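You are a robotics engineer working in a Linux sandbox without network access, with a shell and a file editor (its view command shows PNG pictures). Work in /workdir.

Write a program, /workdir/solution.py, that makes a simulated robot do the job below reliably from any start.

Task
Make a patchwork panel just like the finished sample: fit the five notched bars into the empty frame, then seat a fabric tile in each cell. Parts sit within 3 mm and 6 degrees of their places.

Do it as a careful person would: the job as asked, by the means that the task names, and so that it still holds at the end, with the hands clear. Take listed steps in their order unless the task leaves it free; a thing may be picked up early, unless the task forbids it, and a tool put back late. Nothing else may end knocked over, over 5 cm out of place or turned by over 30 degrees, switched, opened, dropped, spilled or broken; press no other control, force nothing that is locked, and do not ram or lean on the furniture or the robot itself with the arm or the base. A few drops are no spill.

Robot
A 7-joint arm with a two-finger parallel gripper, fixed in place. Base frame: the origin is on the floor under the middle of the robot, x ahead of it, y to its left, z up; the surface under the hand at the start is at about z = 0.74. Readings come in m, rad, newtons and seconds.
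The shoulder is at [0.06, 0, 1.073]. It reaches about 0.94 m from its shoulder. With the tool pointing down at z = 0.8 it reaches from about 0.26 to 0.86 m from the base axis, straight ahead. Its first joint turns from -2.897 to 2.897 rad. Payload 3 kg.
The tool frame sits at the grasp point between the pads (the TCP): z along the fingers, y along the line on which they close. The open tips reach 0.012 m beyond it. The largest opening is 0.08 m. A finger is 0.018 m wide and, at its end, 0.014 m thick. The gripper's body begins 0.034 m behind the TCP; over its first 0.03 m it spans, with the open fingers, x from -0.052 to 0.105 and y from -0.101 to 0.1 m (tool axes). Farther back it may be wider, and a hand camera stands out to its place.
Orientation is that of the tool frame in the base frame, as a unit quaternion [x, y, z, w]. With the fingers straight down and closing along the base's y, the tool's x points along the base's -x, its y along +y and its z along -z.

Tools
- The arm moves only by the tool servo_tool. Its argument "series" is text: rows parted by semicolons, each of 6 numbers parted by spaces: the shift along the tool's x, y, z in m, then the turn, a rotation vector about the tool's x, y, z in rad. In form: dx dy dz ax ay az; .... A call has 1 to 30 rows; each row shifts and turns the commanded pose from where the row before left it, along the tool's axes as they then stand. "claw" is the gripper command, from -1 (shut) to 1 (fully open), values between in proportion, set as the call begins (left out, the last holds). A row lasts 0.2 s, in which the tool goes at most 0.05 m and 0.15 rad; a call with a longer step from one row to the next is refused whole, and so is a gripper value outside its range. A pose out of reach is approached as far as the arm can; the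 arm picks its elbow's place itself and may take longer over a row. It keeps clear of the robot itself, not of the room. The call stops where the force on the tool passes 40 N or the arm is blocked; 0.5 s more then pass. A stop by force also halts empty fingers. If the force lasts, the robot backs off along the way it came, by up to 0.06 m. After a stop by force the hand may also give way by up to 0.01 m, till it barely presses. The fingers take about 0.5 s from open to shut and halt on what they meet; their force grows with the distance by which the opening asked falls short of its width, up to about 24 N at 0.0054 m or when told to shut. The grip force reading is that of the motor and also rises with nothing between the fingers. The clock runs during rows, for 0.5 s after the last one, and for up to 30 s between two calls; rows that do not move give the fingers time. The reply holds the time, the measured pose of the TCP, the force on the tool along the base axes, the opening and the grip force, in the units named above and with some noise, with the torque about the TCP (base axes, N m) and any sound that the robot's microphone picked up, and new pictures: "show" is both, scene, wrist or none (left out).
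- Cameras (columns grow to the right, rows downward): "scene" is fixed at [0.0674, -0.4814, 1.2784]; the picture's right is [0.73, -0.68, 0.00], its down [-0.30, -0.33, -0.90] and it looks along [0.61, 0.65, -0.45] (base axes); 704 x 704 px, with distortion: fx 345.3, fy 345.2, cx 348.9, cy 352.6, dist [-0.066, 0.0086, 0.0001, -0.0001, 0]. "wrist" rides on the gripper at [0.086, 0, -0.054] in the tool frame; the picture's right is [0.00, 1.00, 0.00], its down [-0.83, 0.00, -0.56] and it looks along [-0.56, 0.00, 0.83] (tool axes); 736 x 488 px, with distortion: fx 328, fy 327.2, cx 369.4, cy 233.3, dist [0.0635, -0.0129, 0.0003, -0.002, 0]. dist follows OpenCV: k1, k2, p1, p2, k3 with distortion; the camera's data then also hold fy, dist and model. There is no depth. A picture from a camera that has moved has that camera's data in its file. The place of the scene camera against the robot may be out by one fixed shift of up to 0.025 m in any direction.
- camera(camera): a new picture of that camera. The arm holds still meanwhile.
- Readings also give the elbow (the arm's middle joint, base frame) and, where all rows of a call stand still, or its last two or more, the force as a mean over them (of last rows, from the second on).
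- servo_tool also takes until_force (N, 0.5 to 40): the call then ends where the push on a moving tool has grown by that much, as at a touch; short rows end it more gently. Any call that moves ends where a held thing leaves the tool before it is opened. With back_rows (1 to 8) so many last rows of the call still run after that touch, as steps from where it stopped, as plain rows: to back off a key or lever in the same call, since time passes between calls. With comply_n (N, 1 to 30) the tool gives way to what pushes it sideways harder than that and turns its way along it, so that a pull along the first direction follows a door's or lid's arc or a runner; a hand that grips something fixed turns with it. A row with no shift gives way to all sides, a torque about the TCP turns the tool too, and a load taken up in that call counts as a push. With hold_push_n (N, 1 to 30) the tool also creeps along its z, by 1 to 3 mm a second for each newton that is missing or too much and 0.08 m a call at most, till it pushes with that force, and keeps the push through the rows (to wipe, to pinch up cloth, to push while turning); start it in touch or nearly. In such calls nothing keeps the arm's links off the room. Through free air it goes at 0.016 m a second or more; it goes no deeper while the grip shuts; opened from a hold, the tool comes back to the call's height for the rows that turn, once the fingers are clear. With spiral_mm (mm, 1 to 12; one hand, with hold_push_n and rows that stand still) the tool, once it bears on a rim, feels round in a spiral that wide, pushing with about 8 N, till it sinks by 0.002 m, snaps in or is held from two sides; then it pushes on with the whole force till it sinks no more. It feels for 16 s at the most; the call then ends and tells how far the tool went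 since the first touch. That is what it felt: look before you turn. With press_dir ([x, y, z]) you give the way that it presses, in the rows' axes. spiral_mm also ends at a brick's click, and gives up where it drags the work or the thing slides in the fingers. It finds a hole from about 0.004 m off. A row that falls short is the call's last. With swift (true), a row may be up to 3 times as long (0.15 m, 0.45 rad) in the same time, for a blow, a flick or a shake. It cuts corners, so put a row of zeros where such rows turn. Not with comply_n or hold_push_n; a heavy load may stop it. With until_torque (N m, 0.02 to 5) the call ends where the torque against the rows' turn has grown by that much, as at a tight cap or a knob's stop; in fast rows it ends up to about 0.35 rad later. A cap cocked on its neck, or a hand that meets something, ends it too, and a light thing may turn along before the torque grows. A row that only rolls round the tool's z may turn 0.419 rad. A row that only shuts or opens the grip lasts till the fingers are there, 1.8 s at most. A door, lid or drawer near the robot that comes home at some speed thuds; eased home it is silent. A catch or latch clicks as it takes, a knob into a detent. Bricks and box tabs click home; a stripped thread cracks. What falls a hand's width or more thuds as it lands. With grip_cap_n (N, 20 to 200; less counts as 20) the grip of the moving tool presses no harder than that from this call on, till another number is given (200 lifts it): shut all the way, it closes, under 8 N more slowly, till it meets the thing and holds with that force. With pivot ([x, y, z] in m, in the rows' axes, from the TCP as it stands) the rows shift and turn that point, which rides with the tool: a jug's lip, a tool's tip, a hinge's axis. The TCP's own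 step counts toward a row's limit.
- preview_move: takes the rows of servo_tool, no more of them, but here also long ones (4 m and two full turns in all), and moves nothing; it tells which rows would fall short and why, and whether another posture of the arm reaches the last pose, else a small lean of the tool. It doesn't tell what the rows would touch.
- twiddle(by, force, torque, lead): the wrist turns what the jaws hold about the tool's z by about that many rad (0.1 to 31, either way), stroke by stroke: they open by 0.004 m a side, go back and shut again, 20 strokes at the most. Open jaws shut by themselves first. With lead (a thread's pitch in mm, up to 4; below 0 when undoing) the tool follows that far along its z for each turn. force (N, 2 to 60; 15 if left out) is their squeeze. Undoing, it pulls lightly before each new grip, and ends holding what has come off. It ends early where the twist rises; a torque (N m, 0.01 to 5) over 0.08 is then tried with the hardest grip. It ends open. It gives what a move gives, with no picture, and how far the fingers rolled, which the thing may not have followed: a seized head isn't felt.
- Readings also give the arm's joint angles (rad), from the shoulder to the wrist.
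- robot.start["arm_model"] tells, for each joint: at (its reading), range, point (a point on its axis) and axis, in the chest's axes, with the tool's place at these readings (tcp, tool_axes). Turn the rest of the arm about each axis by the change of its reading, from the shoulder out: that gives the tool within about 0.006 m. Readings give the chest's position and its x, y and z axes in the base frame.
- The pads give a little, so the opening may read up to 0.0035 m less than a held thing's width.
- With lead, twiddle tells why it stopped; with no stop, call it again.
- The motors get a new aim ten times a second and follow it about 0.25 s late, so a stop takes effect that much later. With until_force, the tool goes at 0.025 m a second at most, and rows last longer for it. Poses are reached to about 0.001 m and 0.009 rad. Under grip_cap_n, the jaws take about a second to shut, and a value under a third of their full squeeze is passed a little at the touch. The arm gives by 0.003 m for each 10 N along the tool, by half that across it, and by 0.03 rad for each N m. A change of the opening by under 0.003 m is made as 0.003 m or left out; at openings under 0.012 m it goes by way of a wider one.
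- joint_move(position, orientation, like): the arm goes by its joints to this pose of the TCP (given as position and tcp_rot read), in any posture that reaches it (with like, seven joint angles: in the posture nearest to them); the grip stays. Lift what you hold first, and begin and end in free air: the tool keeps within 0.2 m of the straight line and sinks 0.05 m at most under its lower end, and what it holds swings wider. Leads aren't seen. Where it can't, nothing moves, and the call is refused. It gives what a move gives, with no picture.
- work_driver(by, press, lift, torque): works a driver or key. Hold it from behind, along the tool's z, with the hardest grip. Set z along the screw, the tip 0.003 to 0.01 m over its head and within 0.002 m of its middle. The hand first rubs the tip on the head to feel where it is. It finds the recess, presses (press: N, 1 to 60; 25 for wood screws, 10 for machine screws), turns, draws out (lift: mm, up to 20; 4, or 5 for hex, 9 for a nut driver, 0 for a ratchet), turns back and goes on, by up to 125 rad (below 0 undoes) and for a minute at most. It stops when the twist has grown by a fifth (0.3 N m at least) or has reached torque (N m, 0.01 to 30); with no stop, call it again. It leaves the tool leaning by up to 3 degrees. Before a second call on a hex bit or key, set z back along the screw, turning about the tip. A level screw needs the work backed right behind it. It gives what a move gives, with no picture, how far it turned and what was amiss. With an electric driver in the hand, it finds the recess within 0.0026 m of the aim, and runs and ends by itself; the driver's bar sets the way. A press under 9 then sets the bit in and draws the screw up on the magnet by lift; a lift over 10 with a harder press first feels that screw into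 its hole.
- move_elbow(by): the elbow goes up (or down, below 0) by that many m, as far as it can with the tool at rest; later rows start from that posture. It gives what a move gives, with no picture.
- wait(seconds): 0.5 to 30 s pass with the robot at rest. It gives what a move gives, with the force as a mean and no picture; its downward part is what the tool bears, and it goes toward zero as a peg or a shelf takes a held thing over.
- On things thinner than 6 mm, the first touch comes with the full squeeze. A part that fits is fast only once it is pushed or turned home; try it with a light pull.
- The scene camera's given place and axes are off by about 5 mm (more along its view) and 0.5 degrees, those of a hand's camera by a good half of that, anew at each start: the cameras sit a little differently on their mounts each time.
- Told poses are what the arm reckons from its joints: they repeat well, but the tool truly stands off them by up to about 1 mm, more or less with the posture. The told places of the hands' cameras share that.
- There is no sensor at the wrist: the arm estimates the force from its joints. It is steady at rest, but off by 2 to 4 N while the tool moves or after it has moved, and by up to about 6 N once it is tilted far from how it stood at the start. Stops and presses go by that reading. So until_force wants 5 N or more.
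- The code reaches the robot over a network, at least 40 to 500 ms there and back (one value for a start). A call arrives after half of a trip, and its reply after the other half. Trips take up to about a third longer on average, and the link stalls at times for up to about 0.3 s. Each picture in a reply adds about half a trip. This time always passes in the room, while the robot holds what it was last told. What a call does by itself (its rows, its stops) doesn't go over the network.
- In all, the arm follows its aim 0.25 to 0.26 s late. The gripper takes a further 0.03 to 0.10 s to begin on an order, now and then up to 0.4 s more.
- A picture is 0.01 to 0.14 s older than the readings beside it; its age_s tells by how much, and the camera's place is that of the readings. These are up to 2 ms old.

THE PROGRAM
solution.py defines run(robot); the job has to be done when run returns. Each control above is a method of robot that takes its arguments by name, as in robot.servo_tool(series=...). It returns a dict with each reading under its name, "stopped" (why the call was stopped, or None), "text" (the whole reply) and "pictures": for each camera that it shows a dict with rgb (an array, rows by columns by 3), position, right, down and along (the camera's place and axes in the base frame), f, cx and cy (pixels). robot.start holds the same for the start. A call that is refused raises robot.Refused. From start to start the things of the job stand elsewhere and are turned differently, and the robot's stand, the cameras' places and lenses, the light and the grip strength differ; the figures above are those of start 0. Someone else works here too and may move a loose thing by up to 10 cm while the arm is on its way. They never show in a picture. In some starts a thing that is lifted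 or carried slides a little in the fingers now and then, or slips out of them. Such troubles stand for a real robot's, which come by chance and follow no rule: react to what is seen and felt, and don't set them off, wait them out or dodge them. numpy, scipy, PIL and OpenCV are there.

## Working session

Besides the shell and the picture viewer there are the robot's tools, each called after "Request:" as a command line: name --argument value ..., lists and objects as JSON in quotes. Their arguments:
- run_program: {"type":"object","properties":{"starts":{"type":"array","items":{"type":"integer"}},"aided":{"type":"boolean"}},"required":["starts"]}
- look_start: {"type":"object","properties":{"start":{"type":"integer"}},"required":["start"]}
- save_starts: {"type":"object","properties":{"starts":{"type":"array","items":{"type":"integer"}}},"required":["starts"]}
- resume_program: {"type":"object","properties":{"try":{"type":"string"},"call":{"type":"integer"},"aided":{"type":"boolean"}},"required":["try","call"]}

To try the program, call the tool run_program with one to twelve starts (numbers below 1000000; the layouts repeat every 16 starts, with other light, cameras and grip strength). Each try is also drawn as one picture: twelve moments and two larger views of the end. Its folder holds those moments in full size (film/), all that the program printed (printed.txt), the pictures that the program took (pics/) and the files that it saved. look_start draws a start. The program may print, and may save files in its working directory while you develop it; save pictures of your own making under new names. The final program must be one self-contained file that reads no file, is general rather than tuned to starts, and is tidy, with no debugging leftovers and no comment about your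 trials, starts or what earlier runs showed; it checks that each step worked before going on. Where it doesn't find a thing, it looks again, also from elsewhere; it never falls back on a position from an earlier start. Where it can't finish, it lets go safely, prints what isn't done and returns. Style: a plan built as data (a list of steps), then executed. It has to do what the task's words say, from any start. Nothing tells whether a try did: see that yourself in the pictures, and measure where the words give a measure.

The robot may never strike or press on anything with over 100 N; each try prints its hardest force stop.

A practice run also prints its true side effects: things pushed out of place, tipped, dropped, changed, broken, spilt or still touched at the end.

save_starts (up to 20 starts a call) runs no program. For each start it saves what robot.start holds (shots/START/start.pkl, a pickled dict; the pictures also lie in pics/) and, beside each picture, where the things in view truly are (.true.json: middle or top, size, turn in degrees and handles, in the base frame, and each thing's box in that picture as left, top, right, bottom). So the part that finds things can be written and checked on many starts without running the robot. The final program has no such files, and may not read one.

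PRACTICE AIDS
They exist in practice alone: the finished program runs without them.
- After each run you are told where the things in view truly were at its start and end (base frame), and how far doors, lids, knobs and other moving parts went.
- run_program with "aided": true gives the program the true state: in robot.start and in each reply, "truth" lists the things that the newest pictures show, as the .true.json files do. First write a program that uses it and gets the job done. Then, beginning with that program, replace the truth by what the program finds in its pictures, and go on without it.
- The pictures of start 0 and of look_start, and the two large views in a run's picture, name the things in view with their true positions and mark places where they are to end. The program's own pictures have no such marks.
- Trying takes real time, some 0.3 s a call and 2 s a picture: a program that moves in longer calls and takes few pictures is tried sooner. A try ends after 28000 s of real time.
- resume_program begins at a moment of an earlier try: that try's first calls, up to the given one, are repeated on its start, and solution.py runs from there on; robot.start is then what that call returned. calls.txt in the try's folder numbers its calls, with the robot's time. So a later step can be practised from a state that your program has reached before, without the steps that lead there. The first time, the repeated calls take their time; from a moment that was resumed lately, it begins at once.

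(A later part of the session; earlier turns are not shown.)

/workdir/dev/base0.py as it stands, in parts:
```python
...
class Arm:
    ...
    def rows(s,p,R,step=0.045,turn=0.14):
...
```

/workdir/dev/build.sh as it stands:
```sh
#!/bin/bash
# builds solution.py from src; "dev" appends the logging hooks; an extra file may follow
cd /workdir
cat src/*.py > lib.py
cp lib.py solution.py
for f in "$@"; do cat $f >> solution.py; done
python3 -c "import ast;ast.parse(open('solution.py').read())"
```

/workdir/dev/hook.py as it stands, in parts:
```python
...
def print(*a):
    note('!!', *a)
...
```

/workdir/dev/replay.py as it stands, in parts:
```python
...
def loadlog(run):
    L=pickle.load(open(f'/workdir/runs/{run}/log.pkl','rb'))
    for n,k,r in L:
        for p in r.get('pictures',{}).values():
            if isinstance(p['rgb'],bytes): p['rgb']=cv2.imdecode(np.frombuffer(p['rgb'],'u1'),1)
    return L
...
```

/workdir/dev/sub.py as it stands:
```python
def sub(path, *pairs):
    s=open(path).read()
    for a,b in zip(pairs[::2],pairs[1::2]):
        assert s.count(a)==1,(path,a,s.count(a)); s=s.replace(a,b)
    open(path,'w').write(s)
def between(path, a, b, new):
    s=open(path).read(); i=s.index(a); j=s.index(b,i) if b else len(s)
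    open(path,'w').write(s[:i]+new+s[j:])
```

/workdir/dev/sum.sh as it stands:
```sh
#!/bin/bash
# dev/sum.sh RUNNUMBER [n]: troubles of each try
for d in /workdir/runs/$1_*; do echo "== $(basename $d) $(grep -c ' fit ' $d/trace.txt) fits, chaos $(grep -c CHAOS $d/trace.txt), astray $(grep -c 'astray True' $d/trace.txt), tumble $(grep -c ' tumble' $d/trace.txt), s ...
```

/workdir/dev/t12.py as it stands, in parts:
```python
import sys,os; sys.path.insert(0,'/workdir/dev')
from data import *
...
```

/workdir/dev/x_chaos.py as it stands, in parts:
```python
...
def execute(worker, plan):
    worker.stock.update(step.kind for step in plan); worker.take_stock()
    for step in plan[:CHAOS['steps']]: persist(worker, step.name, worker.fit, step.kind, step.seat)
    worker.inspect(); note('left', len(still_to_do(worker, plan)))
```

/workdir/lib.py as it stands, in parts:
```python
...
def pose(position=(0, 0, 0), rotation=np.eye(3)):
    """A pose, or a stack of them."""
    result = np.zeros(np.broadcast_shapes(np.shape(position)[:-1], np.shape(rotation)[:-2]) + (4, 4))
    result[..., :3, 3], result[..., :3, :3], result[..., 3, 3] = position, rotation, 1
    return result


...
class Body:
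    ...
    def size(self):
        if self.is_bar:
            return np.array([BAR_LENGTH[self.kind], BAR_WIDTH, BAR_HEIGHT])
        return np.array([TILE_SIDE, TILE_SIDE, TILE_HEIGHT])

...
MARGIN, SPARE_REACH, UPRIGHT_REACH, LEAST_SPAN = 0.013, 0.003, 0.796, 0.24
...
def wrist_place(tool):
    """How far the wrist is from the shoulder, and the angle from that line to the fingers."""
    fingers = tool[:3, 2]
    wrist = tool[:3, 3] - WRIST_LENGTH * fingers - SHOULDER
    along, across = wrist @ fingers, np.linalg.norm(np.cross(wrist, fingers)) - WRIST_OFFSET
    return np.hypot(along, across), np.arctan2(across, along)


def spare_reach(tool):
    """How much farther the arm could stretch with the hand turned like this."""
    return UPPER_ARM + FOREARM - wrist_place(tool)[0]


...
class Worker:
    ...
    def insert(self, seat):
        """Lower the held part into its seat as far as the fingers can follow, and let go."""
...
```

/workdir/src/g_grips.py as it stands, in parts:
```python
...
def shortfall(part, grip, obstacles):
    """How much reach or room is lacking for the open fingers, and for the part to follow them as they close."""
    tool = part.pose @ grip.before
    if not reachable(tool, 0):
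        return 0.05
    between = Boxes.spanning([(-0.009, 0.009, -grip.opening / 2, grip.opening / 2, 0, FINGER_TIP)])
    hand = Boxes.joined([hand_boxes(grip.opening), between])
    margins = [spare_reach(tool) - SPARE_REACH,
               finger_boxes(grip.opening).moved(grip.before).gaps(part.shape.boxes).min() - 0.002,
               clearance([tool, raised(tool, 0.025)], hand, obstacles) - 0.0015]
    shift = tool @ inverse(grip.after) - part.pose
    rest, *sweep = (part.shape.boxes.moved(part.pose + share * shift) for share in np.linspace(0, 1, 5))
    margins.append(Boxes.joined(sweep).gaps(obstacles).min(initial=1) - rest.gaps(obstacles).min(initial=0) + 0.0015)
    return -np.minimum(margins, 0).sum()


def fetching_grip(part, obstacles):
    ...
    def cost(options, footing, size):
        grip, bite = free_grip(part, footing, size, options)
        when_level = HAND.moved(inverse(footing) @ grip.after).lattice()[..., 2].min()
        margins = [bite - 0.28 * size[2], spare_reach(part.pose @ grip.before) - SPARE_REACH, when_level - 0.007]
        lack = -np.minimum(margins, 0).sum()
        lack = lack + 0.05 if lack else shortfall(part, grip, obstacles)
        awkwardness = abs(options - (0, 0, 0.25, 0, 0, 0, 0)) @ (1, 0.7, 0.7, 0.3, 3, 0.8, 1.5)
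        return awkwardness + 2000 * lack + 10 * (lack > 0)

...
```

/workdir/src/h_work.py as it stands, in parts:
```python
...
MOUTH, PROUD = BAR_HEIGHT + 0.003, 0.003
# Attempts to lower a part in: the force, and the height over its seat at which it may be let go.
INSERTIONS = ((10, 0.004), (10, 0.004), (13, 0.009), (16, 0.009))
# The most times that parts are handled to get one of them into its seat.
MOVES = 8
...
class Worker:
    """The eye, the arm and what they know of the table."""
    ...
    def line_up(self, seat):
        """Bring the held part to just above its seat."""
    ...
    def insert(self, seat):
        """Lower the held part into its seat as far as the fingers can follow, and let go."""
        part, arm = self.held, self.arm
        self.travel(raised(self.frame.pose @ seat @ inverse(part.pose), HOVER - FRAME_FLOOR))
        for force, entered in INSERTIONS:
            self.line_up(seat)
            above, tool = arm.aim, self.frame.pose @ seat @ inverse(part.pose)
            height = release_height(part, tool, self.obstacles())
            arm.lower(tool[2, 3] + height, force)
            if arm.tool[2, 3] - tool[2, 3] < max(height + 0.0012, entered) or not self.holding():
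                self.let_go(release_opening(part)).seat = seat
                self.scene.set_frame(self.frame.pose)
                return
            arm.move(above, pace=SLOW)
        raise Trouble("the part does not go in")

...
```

View /tmp/a.png

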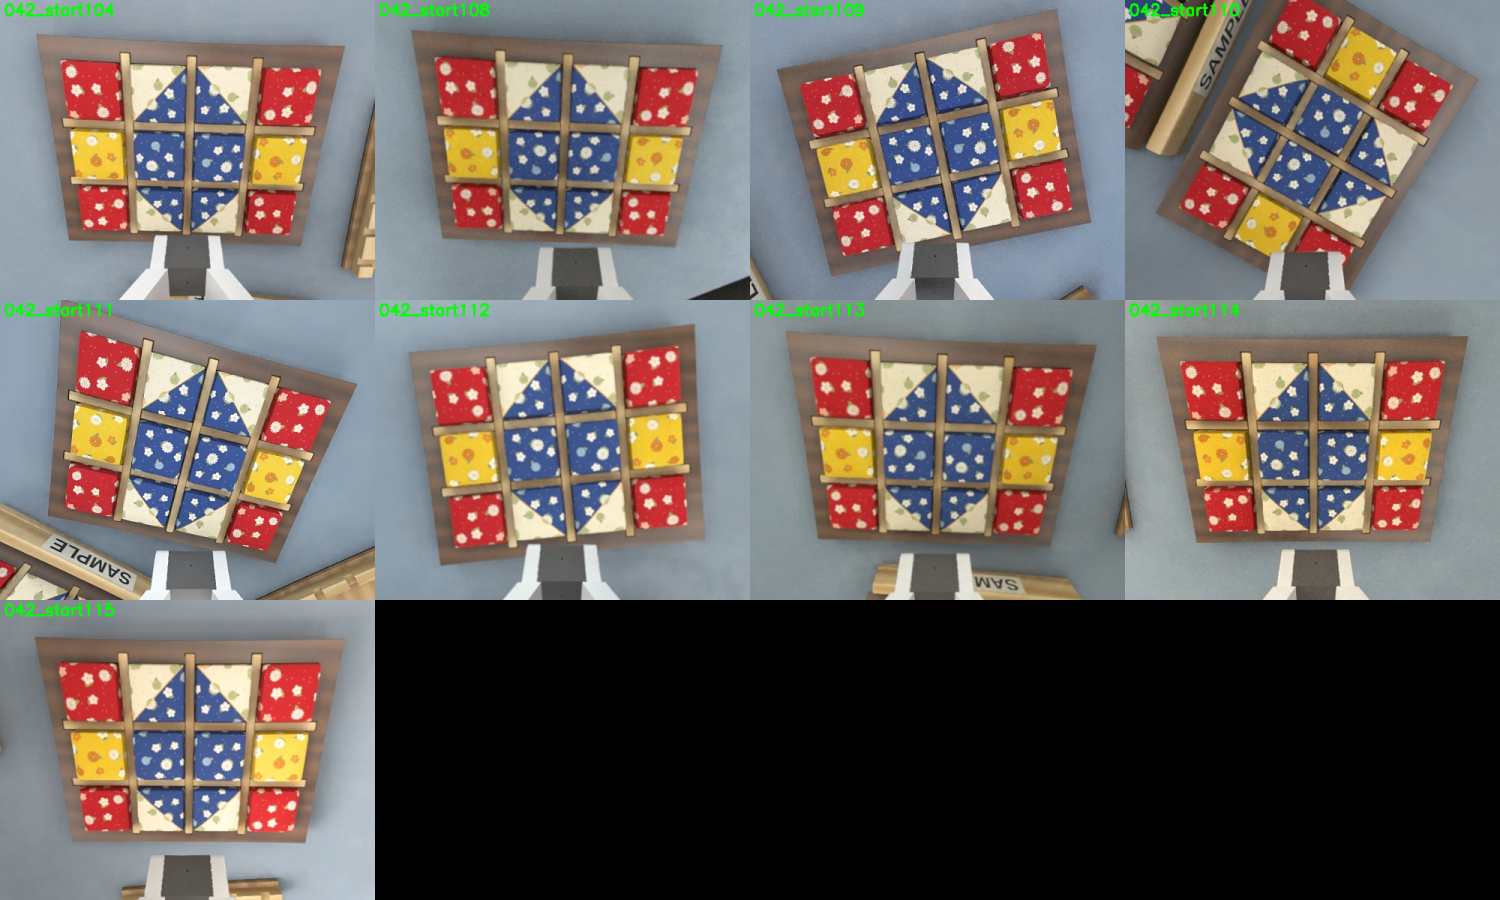

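```bash
cd /workdir && show(){ awk -v a=$2 -v b=$3 '$1>=a && $1<=b' runs/$1/trace.txt | cut -c1-150; }; show 042_start108 160 240; echo; show 042_start114 240 300 | grep -v "^.*STOP"; echo;  show 042_start112 372 400 | grep -v sight; show 042_start113 430 445 | grep -v sight
```

```text
 164   measure_held -> 0.88 w7.2 [0.2 0.2 -0.7 | -0 28 -4]
 164  insert
 167   sight -> 0.97 0.76 [0.1 -0.0 41.6 | 6 -38 -2] hand [0.0 0.2 1.8 | -0 -38 2] F[-2.0, -0.1, -1.2]
 169   sight -> 0.99 0.82 [0.2 0.2 18.1 | 4 1 -1] hand [-0.0 0.2 2.4 | -0 -33 2] F[-1.8, -0.4, -1.8]
 170    STOP stopped in row 7: touch [-2.3, -1.4, 2.9] 0.0072
 171    STOP stopped in row 3: touch [0.0, -1.4, 0.9] 0.0072
 171   lower -> 8.5
 173   sight -> 1.00 0.83 [-0.0 0.1 17.5 | 0 -42 -3] hand [-0.0 0.3 2.4 | 0 -86 1] F[-0.7, -0.4, -0.4]
 175   sight -> 1.00 0.85 [-0.0 0.2 16.3 | 1 -10 5] hand [0.0 0.2 2.0 | 0 -92 1] F[-1.9, 1.2, -0.5]
 177   sight -> 1.00 0.83 [0.3 -0.3 17.2 | 3 -4 5] hand [0.0 0.2 1.9 | 0 -95 2] F[-3.7, -0.1, -1.2]
 179   sight -> 1.00 0.84 [0.3 -0.3 17.2 | 3 -4 -3] hand [0.0 0.2 1.9 | 0 -95 2] F[-3.5, 0.4, -2.2]
 181   sight -> 1.00 0.85 [0.3 -0.3 17.2 | -4 5 -3] hand [0.1 0.2 1.8 | 0 -97 2] F[-2.7, -0.5, -1.4]
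 183   sight -> 1.00 0.84 [-0.5 -0.1 16.3 | 0 -1 3] hand [0.1 0.2 1.8 | 0 -96 2] F[-0.8, -0.8, -1.4]
 185    STOP stopped in row 7: touch [-1.7, -0.3, -1.6] 0.0076
 186    STOP stopped in row 3: touch [-0.9, -0.7, -0.9] 0.0076
 186   lower -> 8.0
 188   sight -> 0.96 0.84 [0.6 0.1 16.4 | -6 -62 -1] hand [0.1 0.2 1.1 | 0 -157 4] F[-1.4, -0.6, -4.5]
 190   sight -> 1.00 0.93 [0.4 0.6 16.7 | 7 -6 -1] hand [0.4 0.2 1.3 | 0 -157 4] F[-1.6, -0.5, -4.5]
 192   sight -> 1.00 0.90 [0.4 0.5 16.7 | 1 5 -1] hand [0.5 0.2 1.3 | 0 -157 4] F[-0.9, 0.5, -3.7]
 194   sight -> 1.00 0.90 [0.4 -0.0 17.2 | 0 5 -1] hand [0.6 0.2 1.3 | 0 -157 3] F[0.5, 1.3, -3.0]
 195    STOP stopped in row 8: touch [-1.0, -0.4, -0.5] 0.0076
 196    STOP stopped in row 4: touch [-0.5, -0.8, -2.0] 0.0076
 196   lower -> 7.8
 198   sight -> 0.84 0.84 [-0.8 -0.3 16.6 | -1 -63 0] hand [0.7 0.2 0.9 | 1 -217 0] F[0.8, -0.6, -4.2]
 200   sight -> 0.84 0.84 [-0.4 -0.6 17.6 | -0 0 1] hand [0.7 0.2 1.0 | 1 -216 0] F[-1.3, -1.2, -0.6]
 202   sight -> 0.82 0.83 [-0.5 0.3 16.5 | -0 1 2] hand [0.4 0.2 0.8 | 1 -215 1] F[-1.1, -1.7, 0.0]
 204   sight -> 0.86 0.85 [-0.6 -0.2 17.0 | -0 -1 2] hand [-0.0 0.2 0.8 | 0 -216 1] F[0.1, -2.5, -0.9]
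 206   sight -> 0.86 0.87 [-0.6 -0.3 16.9 | -1 0 2] hand [-0.0 0.2 0.7 | 0 -216 1] F[0.1, -2.6, -1.0]
 208   sight -> 0.87 0.83 [0.3 -0.5 16.8 | -1 0 2] hand [-0.0 0.2 0.7 | 0 -216 2] F[0.3, -1.8, -1.2]
 210    STOP stopped in row 8: touch [0.6, -1.4, -1.0] 0.0076
 211    STOP stopped in row 4: touch [-3.2, -0.3, 5.2] 0.0076
 211   lower -> 7.6
 212 !! short bar 2: the part does not go in
 212 recover
 213  take_stock
 213  park
 217   lower -> 2.0
 217   let_go 0.02
 221 fit short
 221  pick short(0.610 0.155 0.740 -33) grip([ 5. -0. 15.] o24 ypr[180.   0.   0.])
 233   measure_held -> 0.99 w7.2 [0.0 0.4 -0.1 | -0 -5 -1]
 233  insert
 235   sight -> 0.96 0.78 [0.0 -0.8 39.5 | 2 1 -6] hand [-0.0 0.0 -0.0 | -0 -2 -1] F[0.4, 0.9, -1.1]
 237   sight -> 1.00 0.81 [0.0 -0.3 18.3 | 2 6 3] hand [-0.0 0.0 0.3 | -0 1 -1] F[-0.6, -0.3, 0.5]
 238   lower -> 0.4
 238   let_go 0.02

 241   sight -> 0.95 0.93 [-1.9 -0.1 40.6 | 2 5 6] hand [-0.1 0.0 0.0 | -0 0 1] F[0.2, 1.2, -0.9]
 243   sight -> 0.95 0.85 [0.6 -0.6 16.7 | -6 -2 -4] hand [-0.1 0.0 0.0 | -0 -0 1] F[0.6, 1.3, -0.2]
 245   sight -> 0.95 0.83 [0.3 -0.2 16.8 | 0 3 -4] hand [-0.1 0.0 0.0 | -0 -1 1] F[0.2, 0.4, -0.5]
 246   lower -> 2.9
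 248   sight -> 0.97 0.80 [1.0 0.4 16.4 | 2 -0 1] hand [-0.1 0.0 0.0 | -1 1 1] F[0.3, 2.1, -1.8]
 250   sight -> 0.93 0.80 [0.0 -0.6 18.3 | 3 -24 2] hand [0.1 0.1 0.4 | -0 -23 2] F[0.4, 1.7, -1.4]
 252   sight -> 0.97 0.75 [-0.6 0.5 16.3 | -3 17 1] hand [-0.1 0.0 0.1 | -0 -1 1] F[-0.3, 0.4, 0.3]
 254   sight -> 0.93 0.78 [0.1 -0.2 16.3 | -3 4 1] hand [-0.1 0.1 0.0 | -0 -2 1] F[-0.2, 1.8, -0.3]
 255   lower -> 0.7
 255   let_go 0.05
 258  press red(0.651 0.256 0.750 0)
 262 fit red
 262  pick red(0.646 -0.033 0.740 35) grip([ 0.  0. 20.] o64 ypr[0. 0. 0.])
 272   measure_held -> 0.93 w47.5 [1.0 0.4 0.4 | -0 -4 2]
 272  insert
 274   sight -> 0.98 0.87 [-0.8 -1.7 40.6 | 4 12 1] hand [-0.4 -0.1 0.2 | -0 6 1] F[0.2, 0.6, -0.1]
 276   sight -> 1.00 0.88 [-0.1 0.2 17.4 | 2 3 3] hand [-0.5 -0.1 0.3 | -1 8 2] F[0.0, 1.2, -1.2]
 277   lower -> 3.4
 279   sight -> 0.98 0.88 [-0.0 0.3 16.7 | 3 1 -5] hand [-0.5 -0.1 0.2 | -1 7 2] F[0.2, 0.7, -1.9]
 280   lower -> 3.8
 282   sight -> 0.98 0.87 [-0.0 0.1 16.7 | 2 1 -5] hand [-0.5 -0.1 0.3 | -1 7 3] F[0.8, 2.0, -2.5]
 283   lower -> 3.7
 285   sight -> 0.98 0.86 [-0.2 0.2 17.1 | 2 1 -3] hand [-0.5 -0.1 0.2 | -1 7 3] F[-0.9, 0.9, -2.3]
 286   lower -> 3.6
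 287 !! red tile in row 3, column 1: the part does not go in
 287 recover
 288  take_stock
 288  park
 293   lower -> 1.5
 293   let_go 0.06
 297 fit red
 297  pick red(0.535 0.255 0.740 0) grip([ 0.  0. 20.] o64 ypr[0. 0. 0.])

 373  press red(0.737 -0.028 0.750 6)
 376   STOP stopped in row 13: touch [-0.9, 0.2, 0.1] 0.0
 377 fit yellow
 377  move_aside yellow(0.338 -0.086 0.740 14)
 377   pick yellow(0.338 -0.086 0.740 14) grip([ 0. -0. 18.] o64 ypr[-0.  5. -0.])
 380 !! yellow tile in row 2, column 1: there is no room for the fingers
 380 recover
 380  take_stock
 380 fit yellow
 380  move_aside yellow(0.337 -0.086 0.740 15)
 380   pick yellow(0.337 -0.086 0.740 15) grip([ 0. -0. 18.] o64 ypr[0. 5. 0.])
 392    measure_held -> 0.97 w47.3 [0.2 -0.1 0.3 | -0 10 -0]
 392   park
 396     STOP stopped in row 17: touch [-1.6, -0.3, 2.2] 0.0473
 397     STOP stopped in row 2: touch [0.3, 0.9, -0.1] 0.0473
 397    lower -> 1.7
 397    let_go 0.06
 400  pick yellow(0.410 -0.095 0.740 15) grip([ 0.  0. 20.] o64 ypr[0. 0. 0.])
 430  press red(0.688 -0.051 0.750 -2)
 433   STOP stopped in row 13: touch [-1.6, -1.2, 2.7] 0.0
 434 fit yellow
 434  move_aside yellow(0.301 -0.135 0.740 5)
 434   pick yellow(0.301 -0.135 0.740 5) grip([ 1. -0. 19.] o64 ypr[ 0. 10. -0.])
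 437 !! yellow tile in row 2, column 1: there is no room for the fingers
 437 recover
 437  take_stock
 437 fit yellow
 437  move_aside yellow(0.301 -0.135 0.740 4)
 437   pick yellow(0.301 -0.135 0.740 4) grip([ 1.  0. 19.] o64 ypr[ 0. 10.  0.])
```

```bash
cd /workdir && python3 - <<'E'
import sys; sys.path.insert(0,'dev')
from data import *
L=loadlog('042_start114')
for i in list(range(275,287))+list(range(308,318)):
    n,k,r=L[i]; rows=np.array([x.split() for x in k['series'].split(';')],float); print(i,len(rows),rows.sum(0)[:3]*1000,{a:b for a,b in k.items() if a!='series'},r['position'],r['force'],(r['stopped'] or '')[:30], np.round(r['joint angles'],1) if i in(277,313) else '')
E
awk '$1>=297 && $1<=320' runs/042_start114/trace.txt | cut -c1-150
```

```text
275 6 [-0.639  1.67  23.652] {'until_force': 10} [0.7656, 0.2561, 0.7859] [0.3, 1.1, -1.1]  
276 1 [0. 0. 0.] {'show': 'wrist'} [0.7656, 0.2561, 0.786] [0.0, 1.2, -1.2]  
277 4 [0.068 0.024 7.64 ] {'until_force': 10} [0.7655, 0.2563, 0.7818] [-4.8, -0.4, 3.9]  [ 0.4  1.  -0.   1.2  0.   0.9  0.3]
278 2 [-0.066 -0.024 -7.64 ] {} [0.765, 0.2562, 0.7851] [0.4, 0.9, -1.9]  
279 1 [0. 0. 0.] {'show': 'wrist'} [0.7652, 0.2562, 0.7853] [0.2, 0.7, -1.9]  
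280 4 [0.064 0.024 7.42 ] {'until_force': 10} [0.7655, 0.2563, 0.7817] [-2.4, -1.5, 4.2]  
281 2 [-0.064 -0.024 -7.418] {} [0.7651, 0.256, 0.7854] [0.8, 2.0, -2.6]  
282 1 [0. 0. 0.] {'show': 'wrist'} [0.7653, 0.256, 0.7856] [0.8, 2.0, -2.5]  
283 4 [0.068 0.024 7.724] {'until_force': 13} [0.7655, 0.2562, 0.7816] [-4.6, 0.2, 6.6]  
284 2 [-0.068 -0.026 -7.726] {} [0.7653, 0.2559, 0.7856] [-0.9, 0.8, -2.6]  
285 1 [0. 0. 0.] {'show': 'wrist'} [0.7654, 0.256, 0.7856] [-0.9, 0.9, -2.3]  
286 4 [0.068 0.024 7.716] {'until_force': 16} [0.7657, 0.256, 0.7815] [-4.6, -0.2, 3.1]  
308 1 [0. 0. 0.] {'show': 'wrist'} [0.7659, 0.2565, 0.8096] [-1.2, 2.4, -0.7]  
309 6 [-0.148 -0.612 23.742] {'until_force': 10} [0.7655, 0.2555, 0.7858] [0.0, 1.8, -1.0]  
310 1 [0. 0. 0.] {'show': 'wrist'} [0.7655, 0.2555, 0.7859] [0.0, 2.1, -0.8]  
311 1 [-0.438  0.28  -0.048] {'until_force': 10} [0.7665, 0.2564, 0.7857] [0.3, 2.8, -1.9]  
312 1 [0. 0. 0.] {'show': 'wrist'} [0.7665, 0.2564, 0.7857] [0.4, 2.4, -1.6]  
313 1 [ 0.191 -0.171 -0.128] {'until_force': 10} [0.7665, 0.2563, 0.7855] [-0.4, 2.1, 0.1]  [ 0.4  1.  -0.   1.2  0.   0.9  0.3]
314 1 [0. 0. 0.] {'show': 'wrist'} [0.7665, 0.2564, 0.7857] [-0.3, 2.1, -0.1]  
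315 1 [ 0.172 -0.18  -0.09 ] {'until_force': 10} [0.7658, 0.2559, 0.7858] [-0.1, 2.0, -0.3]  
316 1 [0. 0. 0.] {'show': 'wrist'} [0.7657, 0.2559, 0.7855] [-0.2, 1.8, 0.0]  
317 1 [ 0.1    0.243 -0.198] {'until_force': 10} [0.7655, 0.2559, 0.7854] [-1.0, 2.3, -0.7]  
 297 fit red
 297  pick red(0.535 0.255 0.740 0) grip([ 0.  0. 20.] o64 ypr[0. 0. 0.])
 306   measure_held -> 0.91 w47.5 [0.1 0.3 0.3 | 0 6 -3]
 306  insert
 308   sight -> 0.95 0.87 [-0.1 0.6 40.7 | 2 -1 -2] hand [0.0 -0.0 0.0 | -0 -6 -1] F[-1.2, 2.4, -0.7]
 310   sight -> 0.95 0.85 [-0.6 -0.4 16.9 | 3 -3 7] hand [-0.1 -0.0 0.1 | 0 -8 -2] F[0.0, 2.1, -0.8]
 312   sight -> 0.98 0.85 [0.4 0.3 16.8 | 3 -4 -3] hand [-0.0 -0.0 0.0 | 0 -9 -3] F[0.4, 2.4, -1.6]
 314   sight -> 0.95 0.85 [0.3 0.3 16.8 | -3 2 -4] hand [-0.0 -0.0 0.1 | -0 -9 -3] F[-0.3, 2.1, -0.1]
 316   sight -> 0.98 0.91 [0.2 -0.6 16.6 | -2 3 -6] hand [-0.0 -0.0 0.0 | -0 -9 -3] F[-0.2, 1.8, 0.0]
 318   sight -> 0.95 0.86 [-0.4 -0.4 16.7 | 3 -4 5] hand [-0.0 -0.1 0.1 | -0 -9 -3] F[-0.9, 2.0, -0.8]
 320   lower -> 3.9
```

```bash
cd /workdir && awk '$1>=320 && $1<=345' runs/042_start114/trace.txt | cut -c1-110; python3 - <<'E'
import glob,re
from collections import Counter
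C=Counter(); bad=[]
for f in sorted(glob.glob('runs/03[2-69]_*/trace.txt')+glob.glob('runs/042_*/trace.txt')):
    n=None
    for l in open(f):
        w=l.split()
        if len(w)<2: continue
        if w[1]=='pick': kind=w[2].split('(')[0]; kind=kind if kind in('long','short') else 'tile'
        if w[1]=='insert': n=0
        elif n is not None and w[1]=='lower': n+=1
        elif n is not None and w[1] in('let_go','!!'):
            C[kind,n if w[1]=='let_go' else 'x' if 'not go in' in l else 'other']+=1
            if n>=3: bad.append((f[5:17],w[0],kind,n,w[1]))
            n=None
print(sorted(C.items(),key=str)); print(bad)
E
```

```text
 320   lower -> 3.9
 322   sight -> 0.95 0.87 [-0.0 0.1 17.2 | -6 -1 3] hand [-0.0 -0.1 0.1 | -0 -9 -3] F[1.0, 1.9, -0.7]
 323   lower -> 0.1
 323   let_go 0.05
 326  press red(0.766 0.256 0.750 -0)
 329   STOP stopped in row 13: touch [0.4, 0.9, 0.7] 0.0
 330 fit two-colour
 330  pick two-colour(0.510 -0.074 0.740 89) grip([ 0.  0. 20.] o64 ypr[-90.   0.   0.])
 339   measure_held -> 0.97 w47.5 [0.2 -0.2 0.7 | 1 0 2]
 339  insert
 341   sight -> 0.93 0.83 [-0.3 0.5 41.0 | 6 6 -1] hand [0.0 0.1 0.1 | -1 0 1] F[-0.3, 1.7, 0.1]
 343   sight -> 0.97 0.97 [-0.4 -0.5 16.4 | -1 -1 1] hand [0.0 0.1 0.0 | -2 0 2] F[-1.6, 2.0, -1.5]
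 345   sight -> 0.95 0.96 [-0.4 -0.5 16.4 | -0 -1 2] hand [0.0 0.1 0.1 | -1 1 3] F[-1.5, 2.0, -1.2]
[(('long', 1), 77), (('long', 2), 2), (('short', 'x'), 1), (('short', 1), 110), (('short', 2), 2), (('short', 3), 3), (('short', 4), 2), (('tile', 'other'), 5), (('tile', 'x'), 3), (('tile', 1), 445), (('tile', 2), 18), (('tile', 3), 3), (('tile', 4), 2)]
[('032_start43/', '213', 'short', 4, 'let_go'), ('032_start46/', '447', 'tile', 4, 'let_go'), ('032_start47/', '243', 'tile', 3, 'let_go'), ('034_start53/', '468', 'tile', 4, '!!'), ('035_start59/', '307', 'tile', 4, '!!'), ('035_start59/', '351', 'tile', 4, 'let_go'), ('039_start103', '451', 'tile', 3, 'let_go'), ('042_start104', '197', 'short', 3, 'let_go'), ('042_start108', '212', 'short', 4, '!!'), ('042_start110', '235', 'short', 3, 'let_go'), ('042_start113', '160', 'short', 4, 'let_go'), ('042_start114', '287', 'tile', 4, '!!'), ('042_start115', '255', 'short', 3, 'let_go'), ('042_start115', '380', 'tile', 3, 'let_go')]
```

```bash
cd /workdir && cat > /tmp/e.py <<'E'
import sys; sys.path.insert(0,'/workdir/dev')
from sub import *
sub('src/h_work.py','''# Attempts to lower a part in: the force, and the height over its seat at which it may be let go.
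INSERTIONS = ((10, 0.004), (10, 0.004), (13, 0.009), (16, 0.009))
''','''# Attempts to lower a part in: a nudge (x, y), the force, and the height over its seat at which it may be let go.
INSERTIONS = ((0, 0, 10, 0.004), (0, 0, 10, 0.004), (0.0008, 0, 13, 0.009), (-0.0008, 0, 13, 0.009),
              (0, 0.0008, 16, 0.009), (0, -0.0008, 16, 0.009))
''','''        for force, entered in INSERTIONS:
            self.line_up(seat)
''','''        for x, y, force, entered in INSERTIONS:
            self.line_up(seat @ pose((x, y, 0)))
''')
sub('src/g_grips.py','''        margins = [bite - 0.28 * size[2], spare_reach(part.pose @ grip.before) - SPARE_REACH, when_level - 0.007]
''','''        tool = part.pose @ grip.before
        margins = [bite - 0.28 * size[2], when_level - 0.007, spare_reach(tool) - SPARE_REACH,
                   wrist_place(tool)[0] - LEAST_SPAN - SPARE_REACH]
''')
E
python3 /tmp/e.py; cat > dev/x_bias.py <<'E'

# test harness: a steady error in the measured seat
_sight = Worker.sight
def _sight2(w, seat):
    actual, wanted = _sight(w, seat); n = sum(b.seat is not None for b in w.scene.bodies); a = 2.4 * n
    return actual, pose((0.0012 * np.cos(a), 0.0012 * np.sin(a), 0)) @ wanted
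Worker.sight = _sight2
E
cat > dev/ins.py <<'E'
import glob,sys
for f in sorted(glob.glob(f'/workdir/runs/{sys.argv[1]}_*/trace.txt')):
    n=None; out=[]
    for l in open(f):
        w=l.split()
        if len(w)<2: continue
        if w[1]=='pick': kind=w[2].split('(')[0]; kind=kind[0] if kind in('long','short') else 't'
        if w[1]=='insert': n=0
        elif n is not None and w[1]=='lower': n+=1
        elif n is not None and w[1] in('let_go','!!'):
            out.append(kind+str(n)+('' if w[1]=='let_go' else 'X' if 'not go in' in l else '?')); n=None
    print(f[14:27],*out)
E
dev/build.sh dev/hook.py dev/x_bias.py
```

```text
(no output)
```

Request:
run_program --starts '[108,114,103]'

```text
start 108: the program ran to its end; ended at 1360 s after 781 calls; force stops 1, the hardest at 40 N; side effects: none; picture: runs/043_start108/film.png
truly, at the start (base frame, m): empty panel frame middle [0.477, 0.027, 0.752], turned 57.0 degrees; long lattice bar middle [0.765, 0.326, 0.762], turned -84.0 degrees; long lattice bar middle [0.725, 0.322, 0.762], turned -84.0 degrees; short lattice bar middle [0.686, 0.317, 0.762], turned -84.0 degrees; short lattice bar middle [0.646, 0.313, 0.762], turned -84.0 degrees; short lattice bar middle [0.606, 0.309, 0.762], turned -84.0 degrees; red fabric tile middle [0.685, -0.016, 0.752], turned 153.0 degrees; two-colour fabric tile middle [0.671, -0.352, 0.752], turned 85.0 degrees; two-colour fabric tile middle [0.484, -0.183, 0.752], turned 61.0 degrees; red fabric tile middle [0.763, -0.437, 0.752], turned 151.0 degrees; yellow fabric tile middle [0.469, 0.28, 0.752], turned 77.0 degrees; blue fabric tile middle [0.377, -0.205, 0.752], turned 122.0 degrees; blue fabric tile middle [0.57, 0.471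, 0.752], turned -86.0 degrees; yellow fabric tile middle [0.864, -0.26, 0.752], turned -128.0 degrees; red fabric tile middle [0.776, -0.137, 0.752], turned 6.0 degrees; two-colour fabric tile middle [0.472, -0.335, 0.752], turned 48.0 degrees
truly, at the end (base frame, m):

start 114: the program ran to its end; ended at 1621 s after 828 calls; force stops 0; side effects: none; picture: runs/043_start114/film.png
truly, at the start (base frame, m): empty panel frame middle [0.71, 0.17, 0.752], turned -90.0 degrees; long lattice bar middle [0.608, 0.325, 0.747], turned 4.0 degrees; long lattice bar middle [0.566, 0.602, 0.747], turned -7.0 degrees; short lattice bar middle [0.723, 0.445, 0.762], turned -95.0 degrees; short lattice bar middle [0.683, 0.449, 0.762], turned -95.0 degrees; short lattice bar middle [0.644, 0.452, 0.762], turned -95.0 degrees; red fabric tile middle [0.648, -0.033, 0.752], turned -145.0 degrees; two-colour fabric tile middle [0.758, -0.135, 0.752], turned -109.0 degrees; two-colour fabric tile middle [0.611, -0.148, 0.752], turned -84.0 degrees; red fabric tile middle [0.871, -0.119, 0.752], turned -82.0 degrees; yellow fabric tile middle [0.542, 0.416, 0.752], turned 65.0 degrees; blue fabric tile middle [0.438, 0.056, 0.752], turned -168.0 degrees; blue fabric tile middle [0.545, 0.095, 0.752], turned -6.0 degrees; yellow fabric tile middle [0.589, -0.248, 0.752], turned 101.0 degrees; red fabric tile middle [0.778, -0.269, 0.752], turned 56.0 degrees; two-colour fabric tile middle [0.511, -0.074, 0.752], turned -91.0 degrees
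truly, at the end (base frame, m):

start 103: the program ran to its end; ended at 1122 s after 722 calls; force stops 0; side effects: none; picture: runs/043_start103/film.png
truly, at the start (base frame, m): empty panel frame middle [0.634, 0.091, 0.752], turned 90.0 degrees; long lattice bar middle [0.809, 0.472, 0.747], turned 91.0 degrees; long lattice bar middle [0.697, 0.436, 0.762], turned -115.0 degrees; short lattice bar middle [0.661, 0.453, 0.762], turned -115.0 degrees; short lattice bar middle [0.624, 0.469, 0.762], turned -115.0 degrees; short lattice bar middle [0.588, 0.486, 0.762], turned -115.0 degrees; red fabric tile middle [0.434, 0.013, 0.752], turned 178.0 degrees; two-colour fabric tile middle [0.675, -0.108, 0.752], turned 164.0 degrees; two-colour fabric tile middle [0.438, 0.145, 0.752], turned 90.0 degrees; red fabric tile middle [0.789, -0.083, 0.752], turned 17.0 degrees; yellow fabric tile middle [0.316, 0.315, 0.752], turned -99.0 degrees; blue fabric tile middle [0.571, -0.128, 0.752], turned -28.0 degrees; blue fabric tile middle [0.87, 0.256, 0.752], turned 103.0 degrees; yellow fabric tile middle [0.601, -0.242, 0.752], turned 26.0 degrees; red fabric tile middle [0.343, -0.202, 0.752], turned -144.0 degrees; two-colour fabric tile middle [0.46, -0.255, 0.752], turned 41.0 degrees
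truly, at the end (base frame, m):
```

```bash
cd /workdir && python3 dev/ins.py 043; dev/sum.sh 043 8; grep -B6 -A4 "STOP.*40\|STOP.*passed" runs/043_start108/trace.txt | cut -c1-150 | head -30
```

```text
043_start103/ l4 l3 l2 s1 s1 s1 t4 t4 t1 t5 t1 t2 t1 t1 t4 t1 t1 t1
043_start108/ l6 l3 s1 s4 s1 t1 t1 t1 t6X t6X t3 t1 t1 t1 t1 t4 t2 t2 t2
043_start114/ l6 l2 s1 s1 s3 t2 t4 t1 t5 t1 t1 t2 t1 t4 t1 t1 t2
== 043_start103 18 fits, chaos 0, astray 1, tumble 0, stand 0, survey 1,  722 END clock 1121.5 cpu 84
 169 !! long bar 2: the part is not seated: it is 7 mm off in height
 722 !! The panel is finished.
== 043_start108 19 fits, chaos 0, astray 0, tumble 0, stand 0, survey 1,  781 END clock 1359.3 cpu 49
 435 !! two-colour-3,3: the part does not go in
 495 !! two-colour-3,3: the part does not go in
 781 !! The panel is finished.
== 043_start114 17 fits, chaos 0, astray 0, tumble 0, stand 0, survey 2,  828 END clock 1620.3 cpu 94
 828 !! The panel is finished.
 124   lower -> 6.6
 124   let_go 0.02
 127  press long(0.501 0.011 0.750 -123)
 130   STOP stopped in row 10: touch [-1.2, -2.3, 4.4] 0.0
 131    STOP stopped in row 4: touch [1.1, -1.2, -1.2] 0.0
 131   lower -> 11.8
 132   STOP stopped in row 7: the force on the tool passed its limit at 40 N (the readings a [-1.3, -0.9, 0.7] 0.0
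 133 fit long
 133  pick long(0.765 0.327 0.755 -84) grip([ 0.  0. 15.] o24 ypr[180.   0.   0.])
 144   measure_held -> 0.86 w7.6 [-0.4 0.3 -1.2 | -0 9 -5]
 144  insert
```

```bash
cd /workdir && cp -r src bak/src_044; cat /tmp/c.py; echo "CHAOS.update(P=0.4,N=5,steps=17,roll=0.5,seed=3)" > /tmp/c.py; sed -i 's/worker.take_stock()$/worker.take_stock(); persist(worker, "gather", worker.gather)/' dev/x_chaos.py; tail -4 dev/x_chaos.py; dev/build.sh dev/hook.py dev/x_chaos.py /tmp/c.py
```

```text
CHAOS.update(P=0.55, N=7, after=12, late=0.3)
def execute(worker, plan):
    worker.stock.update(step.kind for step in plan); worker.take_stock(); persist(worker, "gather", worker.gather)
    for step in plan[:CHAOS['steps']]: persist(worker, step.name, worker.fit, step.kind, step.seat)
    worker.inspect(); note('left', len(still_to_do(worker, plan)))
```

Request:
run_program --starts '[104,106,111,113]'

```text
start 104: the program ran to its end; ended at 2030 s after 1048 calls; force stops 0; side effects: none; picture: runs/044_start104/film.png
truly, at the start (base frame, m): empty panel frame middle [0.634, -0.057, 0.752], turned -91.0 degrees; long lattice bar middle [0.826, 0.26, 0.747], turned -89.0 degrees; long lattice bar middle [0.719, 0.207, 0.762], turned -88.0 degrees; short lattice bar middle [0.679, 0.205, 0.762], turned -88.0 degrees; short lattice bar middle [0.639, 0.204, 0.762], turned -88.0 degrees; short lattice bar middle [0.599, 0.202, 0.762], turned -88.0 degrees; red fabric tile middle [0.407, -0.39, 0.752], turned -41.0 degrees; two-colour fabric tile middle [0.771, -0.431, 0.752], turned 175.0 degrees; two-colour fabric tile middle [0.412, -0.109, 0.752], turned -95.0 degrees; red fabric tile middle [0.64, -0.322, 0.752], turned 104.0 degrees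; yellow fabric tile middle [0.424, 0.171, 0.752], turned 70.0 degrees; blue fabric tile middle [0.899, -0.239, 0.752], turned 146.0 degrees; blue fabric tile middle [0.485, 0.349, 0.752], turned -106.0 degrees; yellow fabric tile middle [0.747, -0.277, 0.752], turned -158.0 degrees; red fabric tile middle [0.562, -0.385, 0.752], turned -23.0 degrees; two-colour fabric tile middle [0.385, -0.203, 0.752], turned -81.0 degrees
truly, at the end (base frame, m):

start 106: the program ran to its end; ended at 3175 s after 1726 calls; force stops 0; side effects: none; picture: runs/044_start106/film.png
truly, at the start (base frame, m): empty panel frame middle [0.675, -0.016, 0.752], turned -175.0 degrees; long lattice bar middle [0.867, 0.306, 0.762], turned -100.0 degrees; long lattice bar middle [0.828, 0.314, 0.762], turned -100.0 degrees; short lattice bar middle [0.789, 0.321, 0.762], turned -100.0 degrees; short lattice bar middle [0.749, 0.328, 0.762], turned -100.0 degrees; short lattice bar middle [0.71, 0.335, 0.762], turned -100.0 degrees; red fabric tile middle [0.442, 0.104, 0.752], turned -161.0 degrees; two-colour fabric tile middle [0.347, -0.257, 0.752], turned 85.0 degrees; two-colour fabric tile middle [0.873, -0.251, 0.752], turned -29.0 degrees; red fabric tile middle [0.52, -0.232, 0.752], turned -160.0 degrees; yellow fabric tile middle [0.451, 0.324, 0.752], turned -159.0 degrees; blue fabric tile middle [0.624, -0.425, 0.752], turned -123.0 degrees; blue fabric tile middle [0.619, 0.518, 0.752], turned 30.0 degrees; yellow fabric tile middle [0.695, -0.188, 0.752], turned -5.0 degrees; red fabric tile middle [0.487, -0.392, 0.752], turned 127.0 degrees; two-colour fabric tile middle [0.777, -0.222, 0.752], turned 40.0 degrees
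truly, at the end (base frame, m): empty panel frame middle [0.678, -0.016, 0.752], turned -175.0 degrees; long lattice bar middle [0.675, 0.013, 0.757], turned -175.0 degrees; long lattice bar middle [0.68, -0.044, 0.757], turned 5.0 degrees; short lattice bar middle [0.604, 0.33, 0.744], turned -101.0 degrees; short lattice bar middle [0.621, -0.021, 0.762], turned -85.0 degrees; short lattice bar middle [0.648, 0.309, 0.744], turned -101.0 degrees; red fabric tile middle [0.442, 0.104, 0.752], turned -161.0 degrees; two-colour fabric tile middle [0.347, -0.257, 0.752], turned 85.0 degrees; two-colour fabric tile middle [0.71, -0.295, 0.752], turned -18.0 degrees; red fabric tile middle [0.52, -0.232, 0.752], turned -160.0 degrees; yellow fabric tile middle [0.451, 0.324, 0.752], turned -159.0 degrees; blue fabric tile middle [0.624, -0.425, 0.752], turned -123.0 degrees; blue fabric tile middle [0.619, 0.518, 0.752], turned 30.0 degrees; yellow fabric tile middle [0.695, -0.188, 0.752], turned -5.0 degrees; red fabric tile middle [0.487, -0.392, 0.752], turned 127.0 degrees; two-colour fabric tile middle [0.777, -0.222, 0.752], turned 41.0 degrees

start 111: the program ran to its end; ended at 6095 s after 3056 calls; force stops 0; side effects: none; picture: runs/044_start111/film.png
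truly, at the start (base frame, m): empty panel frame middle [0.739, 0.045, 0.752], turned -74.0 degrees; long lattice bar middle [0.597, 0.436, 0.747], turned -104.0 degrees; long lattice bar middle [0.577, 0.136, 0.747], turned 96.0 degrees; short lattice bar middle [0.842, 0.326, 0.762], turned -118.0 degrees; short lattice bar middle [0.806, 0.345, 0.762], turned -118.0 degrees; short lattice bar middle [0.771, 0.363, 0.762], turned -118.0 degrees; red fabric tile middle [0.557, -0.196, 0.752], turned 136.0 degrees; two-colour fabric tile middle [0.759, -0.162, 0.752], turned -101.0 degrees; two-colour fabric tile middle [0.412, -0.092, 0.752], turned 140.0 degrees; red fabric tile middle [0.548, -0.05, 0.752], turned -72.0 degrees; yellow fabric tile middle [0.396, 0.027, 0.752], turned 36.0 degrees; blue fabric tile middle [0.399, -0.232, 0.752], turned 79.0 degrees; blue fabric tile middle [0.508, 0.04, 0.752], turned 94.0 degrees; yellow fabric tile middle [0.721, -0.399, 0.752], turned -134.0 degrees; red fabric tile middle [0.603, -0.419, 0.752], turned -27.0 degrees; two-colour fabric tile middle [0.761, -0.297, 0.752], turned -12.0 degrees
truly, at the end (base frame, m): empty panel frame middle [0.739, 0.045, 0.752], turned -74.0 degrees; short lattice bar middle [0.511, 0.38, 0.747], turned -124.0 degrees; short lattice bar middle [0.699, 0.349, 0.744], turned -119.0 degrees; two-colour fabric tile middle [0.759, -0.162, 0.752], turned -101.0 degrees; two-colour fabric tile middle [0.412, -0.092, 0.752], turned 140.0 degrees; yellow fabric tile middle [0.396, 0.027, 0.752], turned 36.0 degrees; blue fabric tile middle [0.399, -0.232, 0.752], turned 79.0 degrees; blue fabric tile middle [0.508, 0.04, 0.752], turned 94.0 degrees; yellow fabric tile middle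 [0.721, -0.399, 0.752], turned -134.0 degrees; two-colour fabric tile middle [0.761, -0.297, 0.752], turned -12.0 degrees; two-colour fabric tile middle [0.68, -0.263, 0.752], turned 103.0 degrees; red fabric tile middle [0.428, 0.231, 0.752], turned -96.0 degrees; lattice bar rest middle [0.841, 0.327, 0.75], turned -118.0 degrees

start 113: the program ran to its end; ended at 1570 s after 863 calls; force stops 0; side effects: none; picture: runs/044_start113/film.png
truly, at the start (base frame, m): empty panel frame middle [0.634, 0.037, 0.752], turned -92.0 degrees; long lattice bar middle [0.795, 0.339, 0.751], turned -149.0 degrees; long lattice bar middle [0.675, 0.32, 0.762], turned -90.0 degrees; short lattice bar middle [0.635, 0.319, 0.762], turned -90.0 degrees; short lattice bar middle [0.595, 0.319, 0.762], turned -90.0 degrees; short lattice bar middle [0.555, 0.319, 0.762], turned -90.0 degrees; red fabric tile middle [0.494, -0.374, 0.752], turned 96.0 degrees; two-colour fabric tile middle [0.701, -0.305, 0.752], turned 151.0 degrees; two-colour fabric tile middle [0.571, -0.258, 0.752], turned -146.0 degrees; red fabric tile middle [0.901, -0.164, 0.752], turned -8.0 degrees; yellow fabric tile middle [0.591, 0.45, 0.752], turned 97.0 degrees; blue fabric tile middle [0.474, -0.14, 0.752], turned 139.0 degrees; blue fabric tile middle [0.379, 0.241, 0.752], turned 96.0 degrees; yellow fabric tile middle [0.3, -0.135, 0.752], turned 95.0 degrees; red fabric tile middle [0.788, -0.108, 0.752], turned -13.0 degrees; two-colour fabric tile middle [0.723, -0.208, 0.752], turned 111.0 degrees
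truly, at the end (base frame, m):
```

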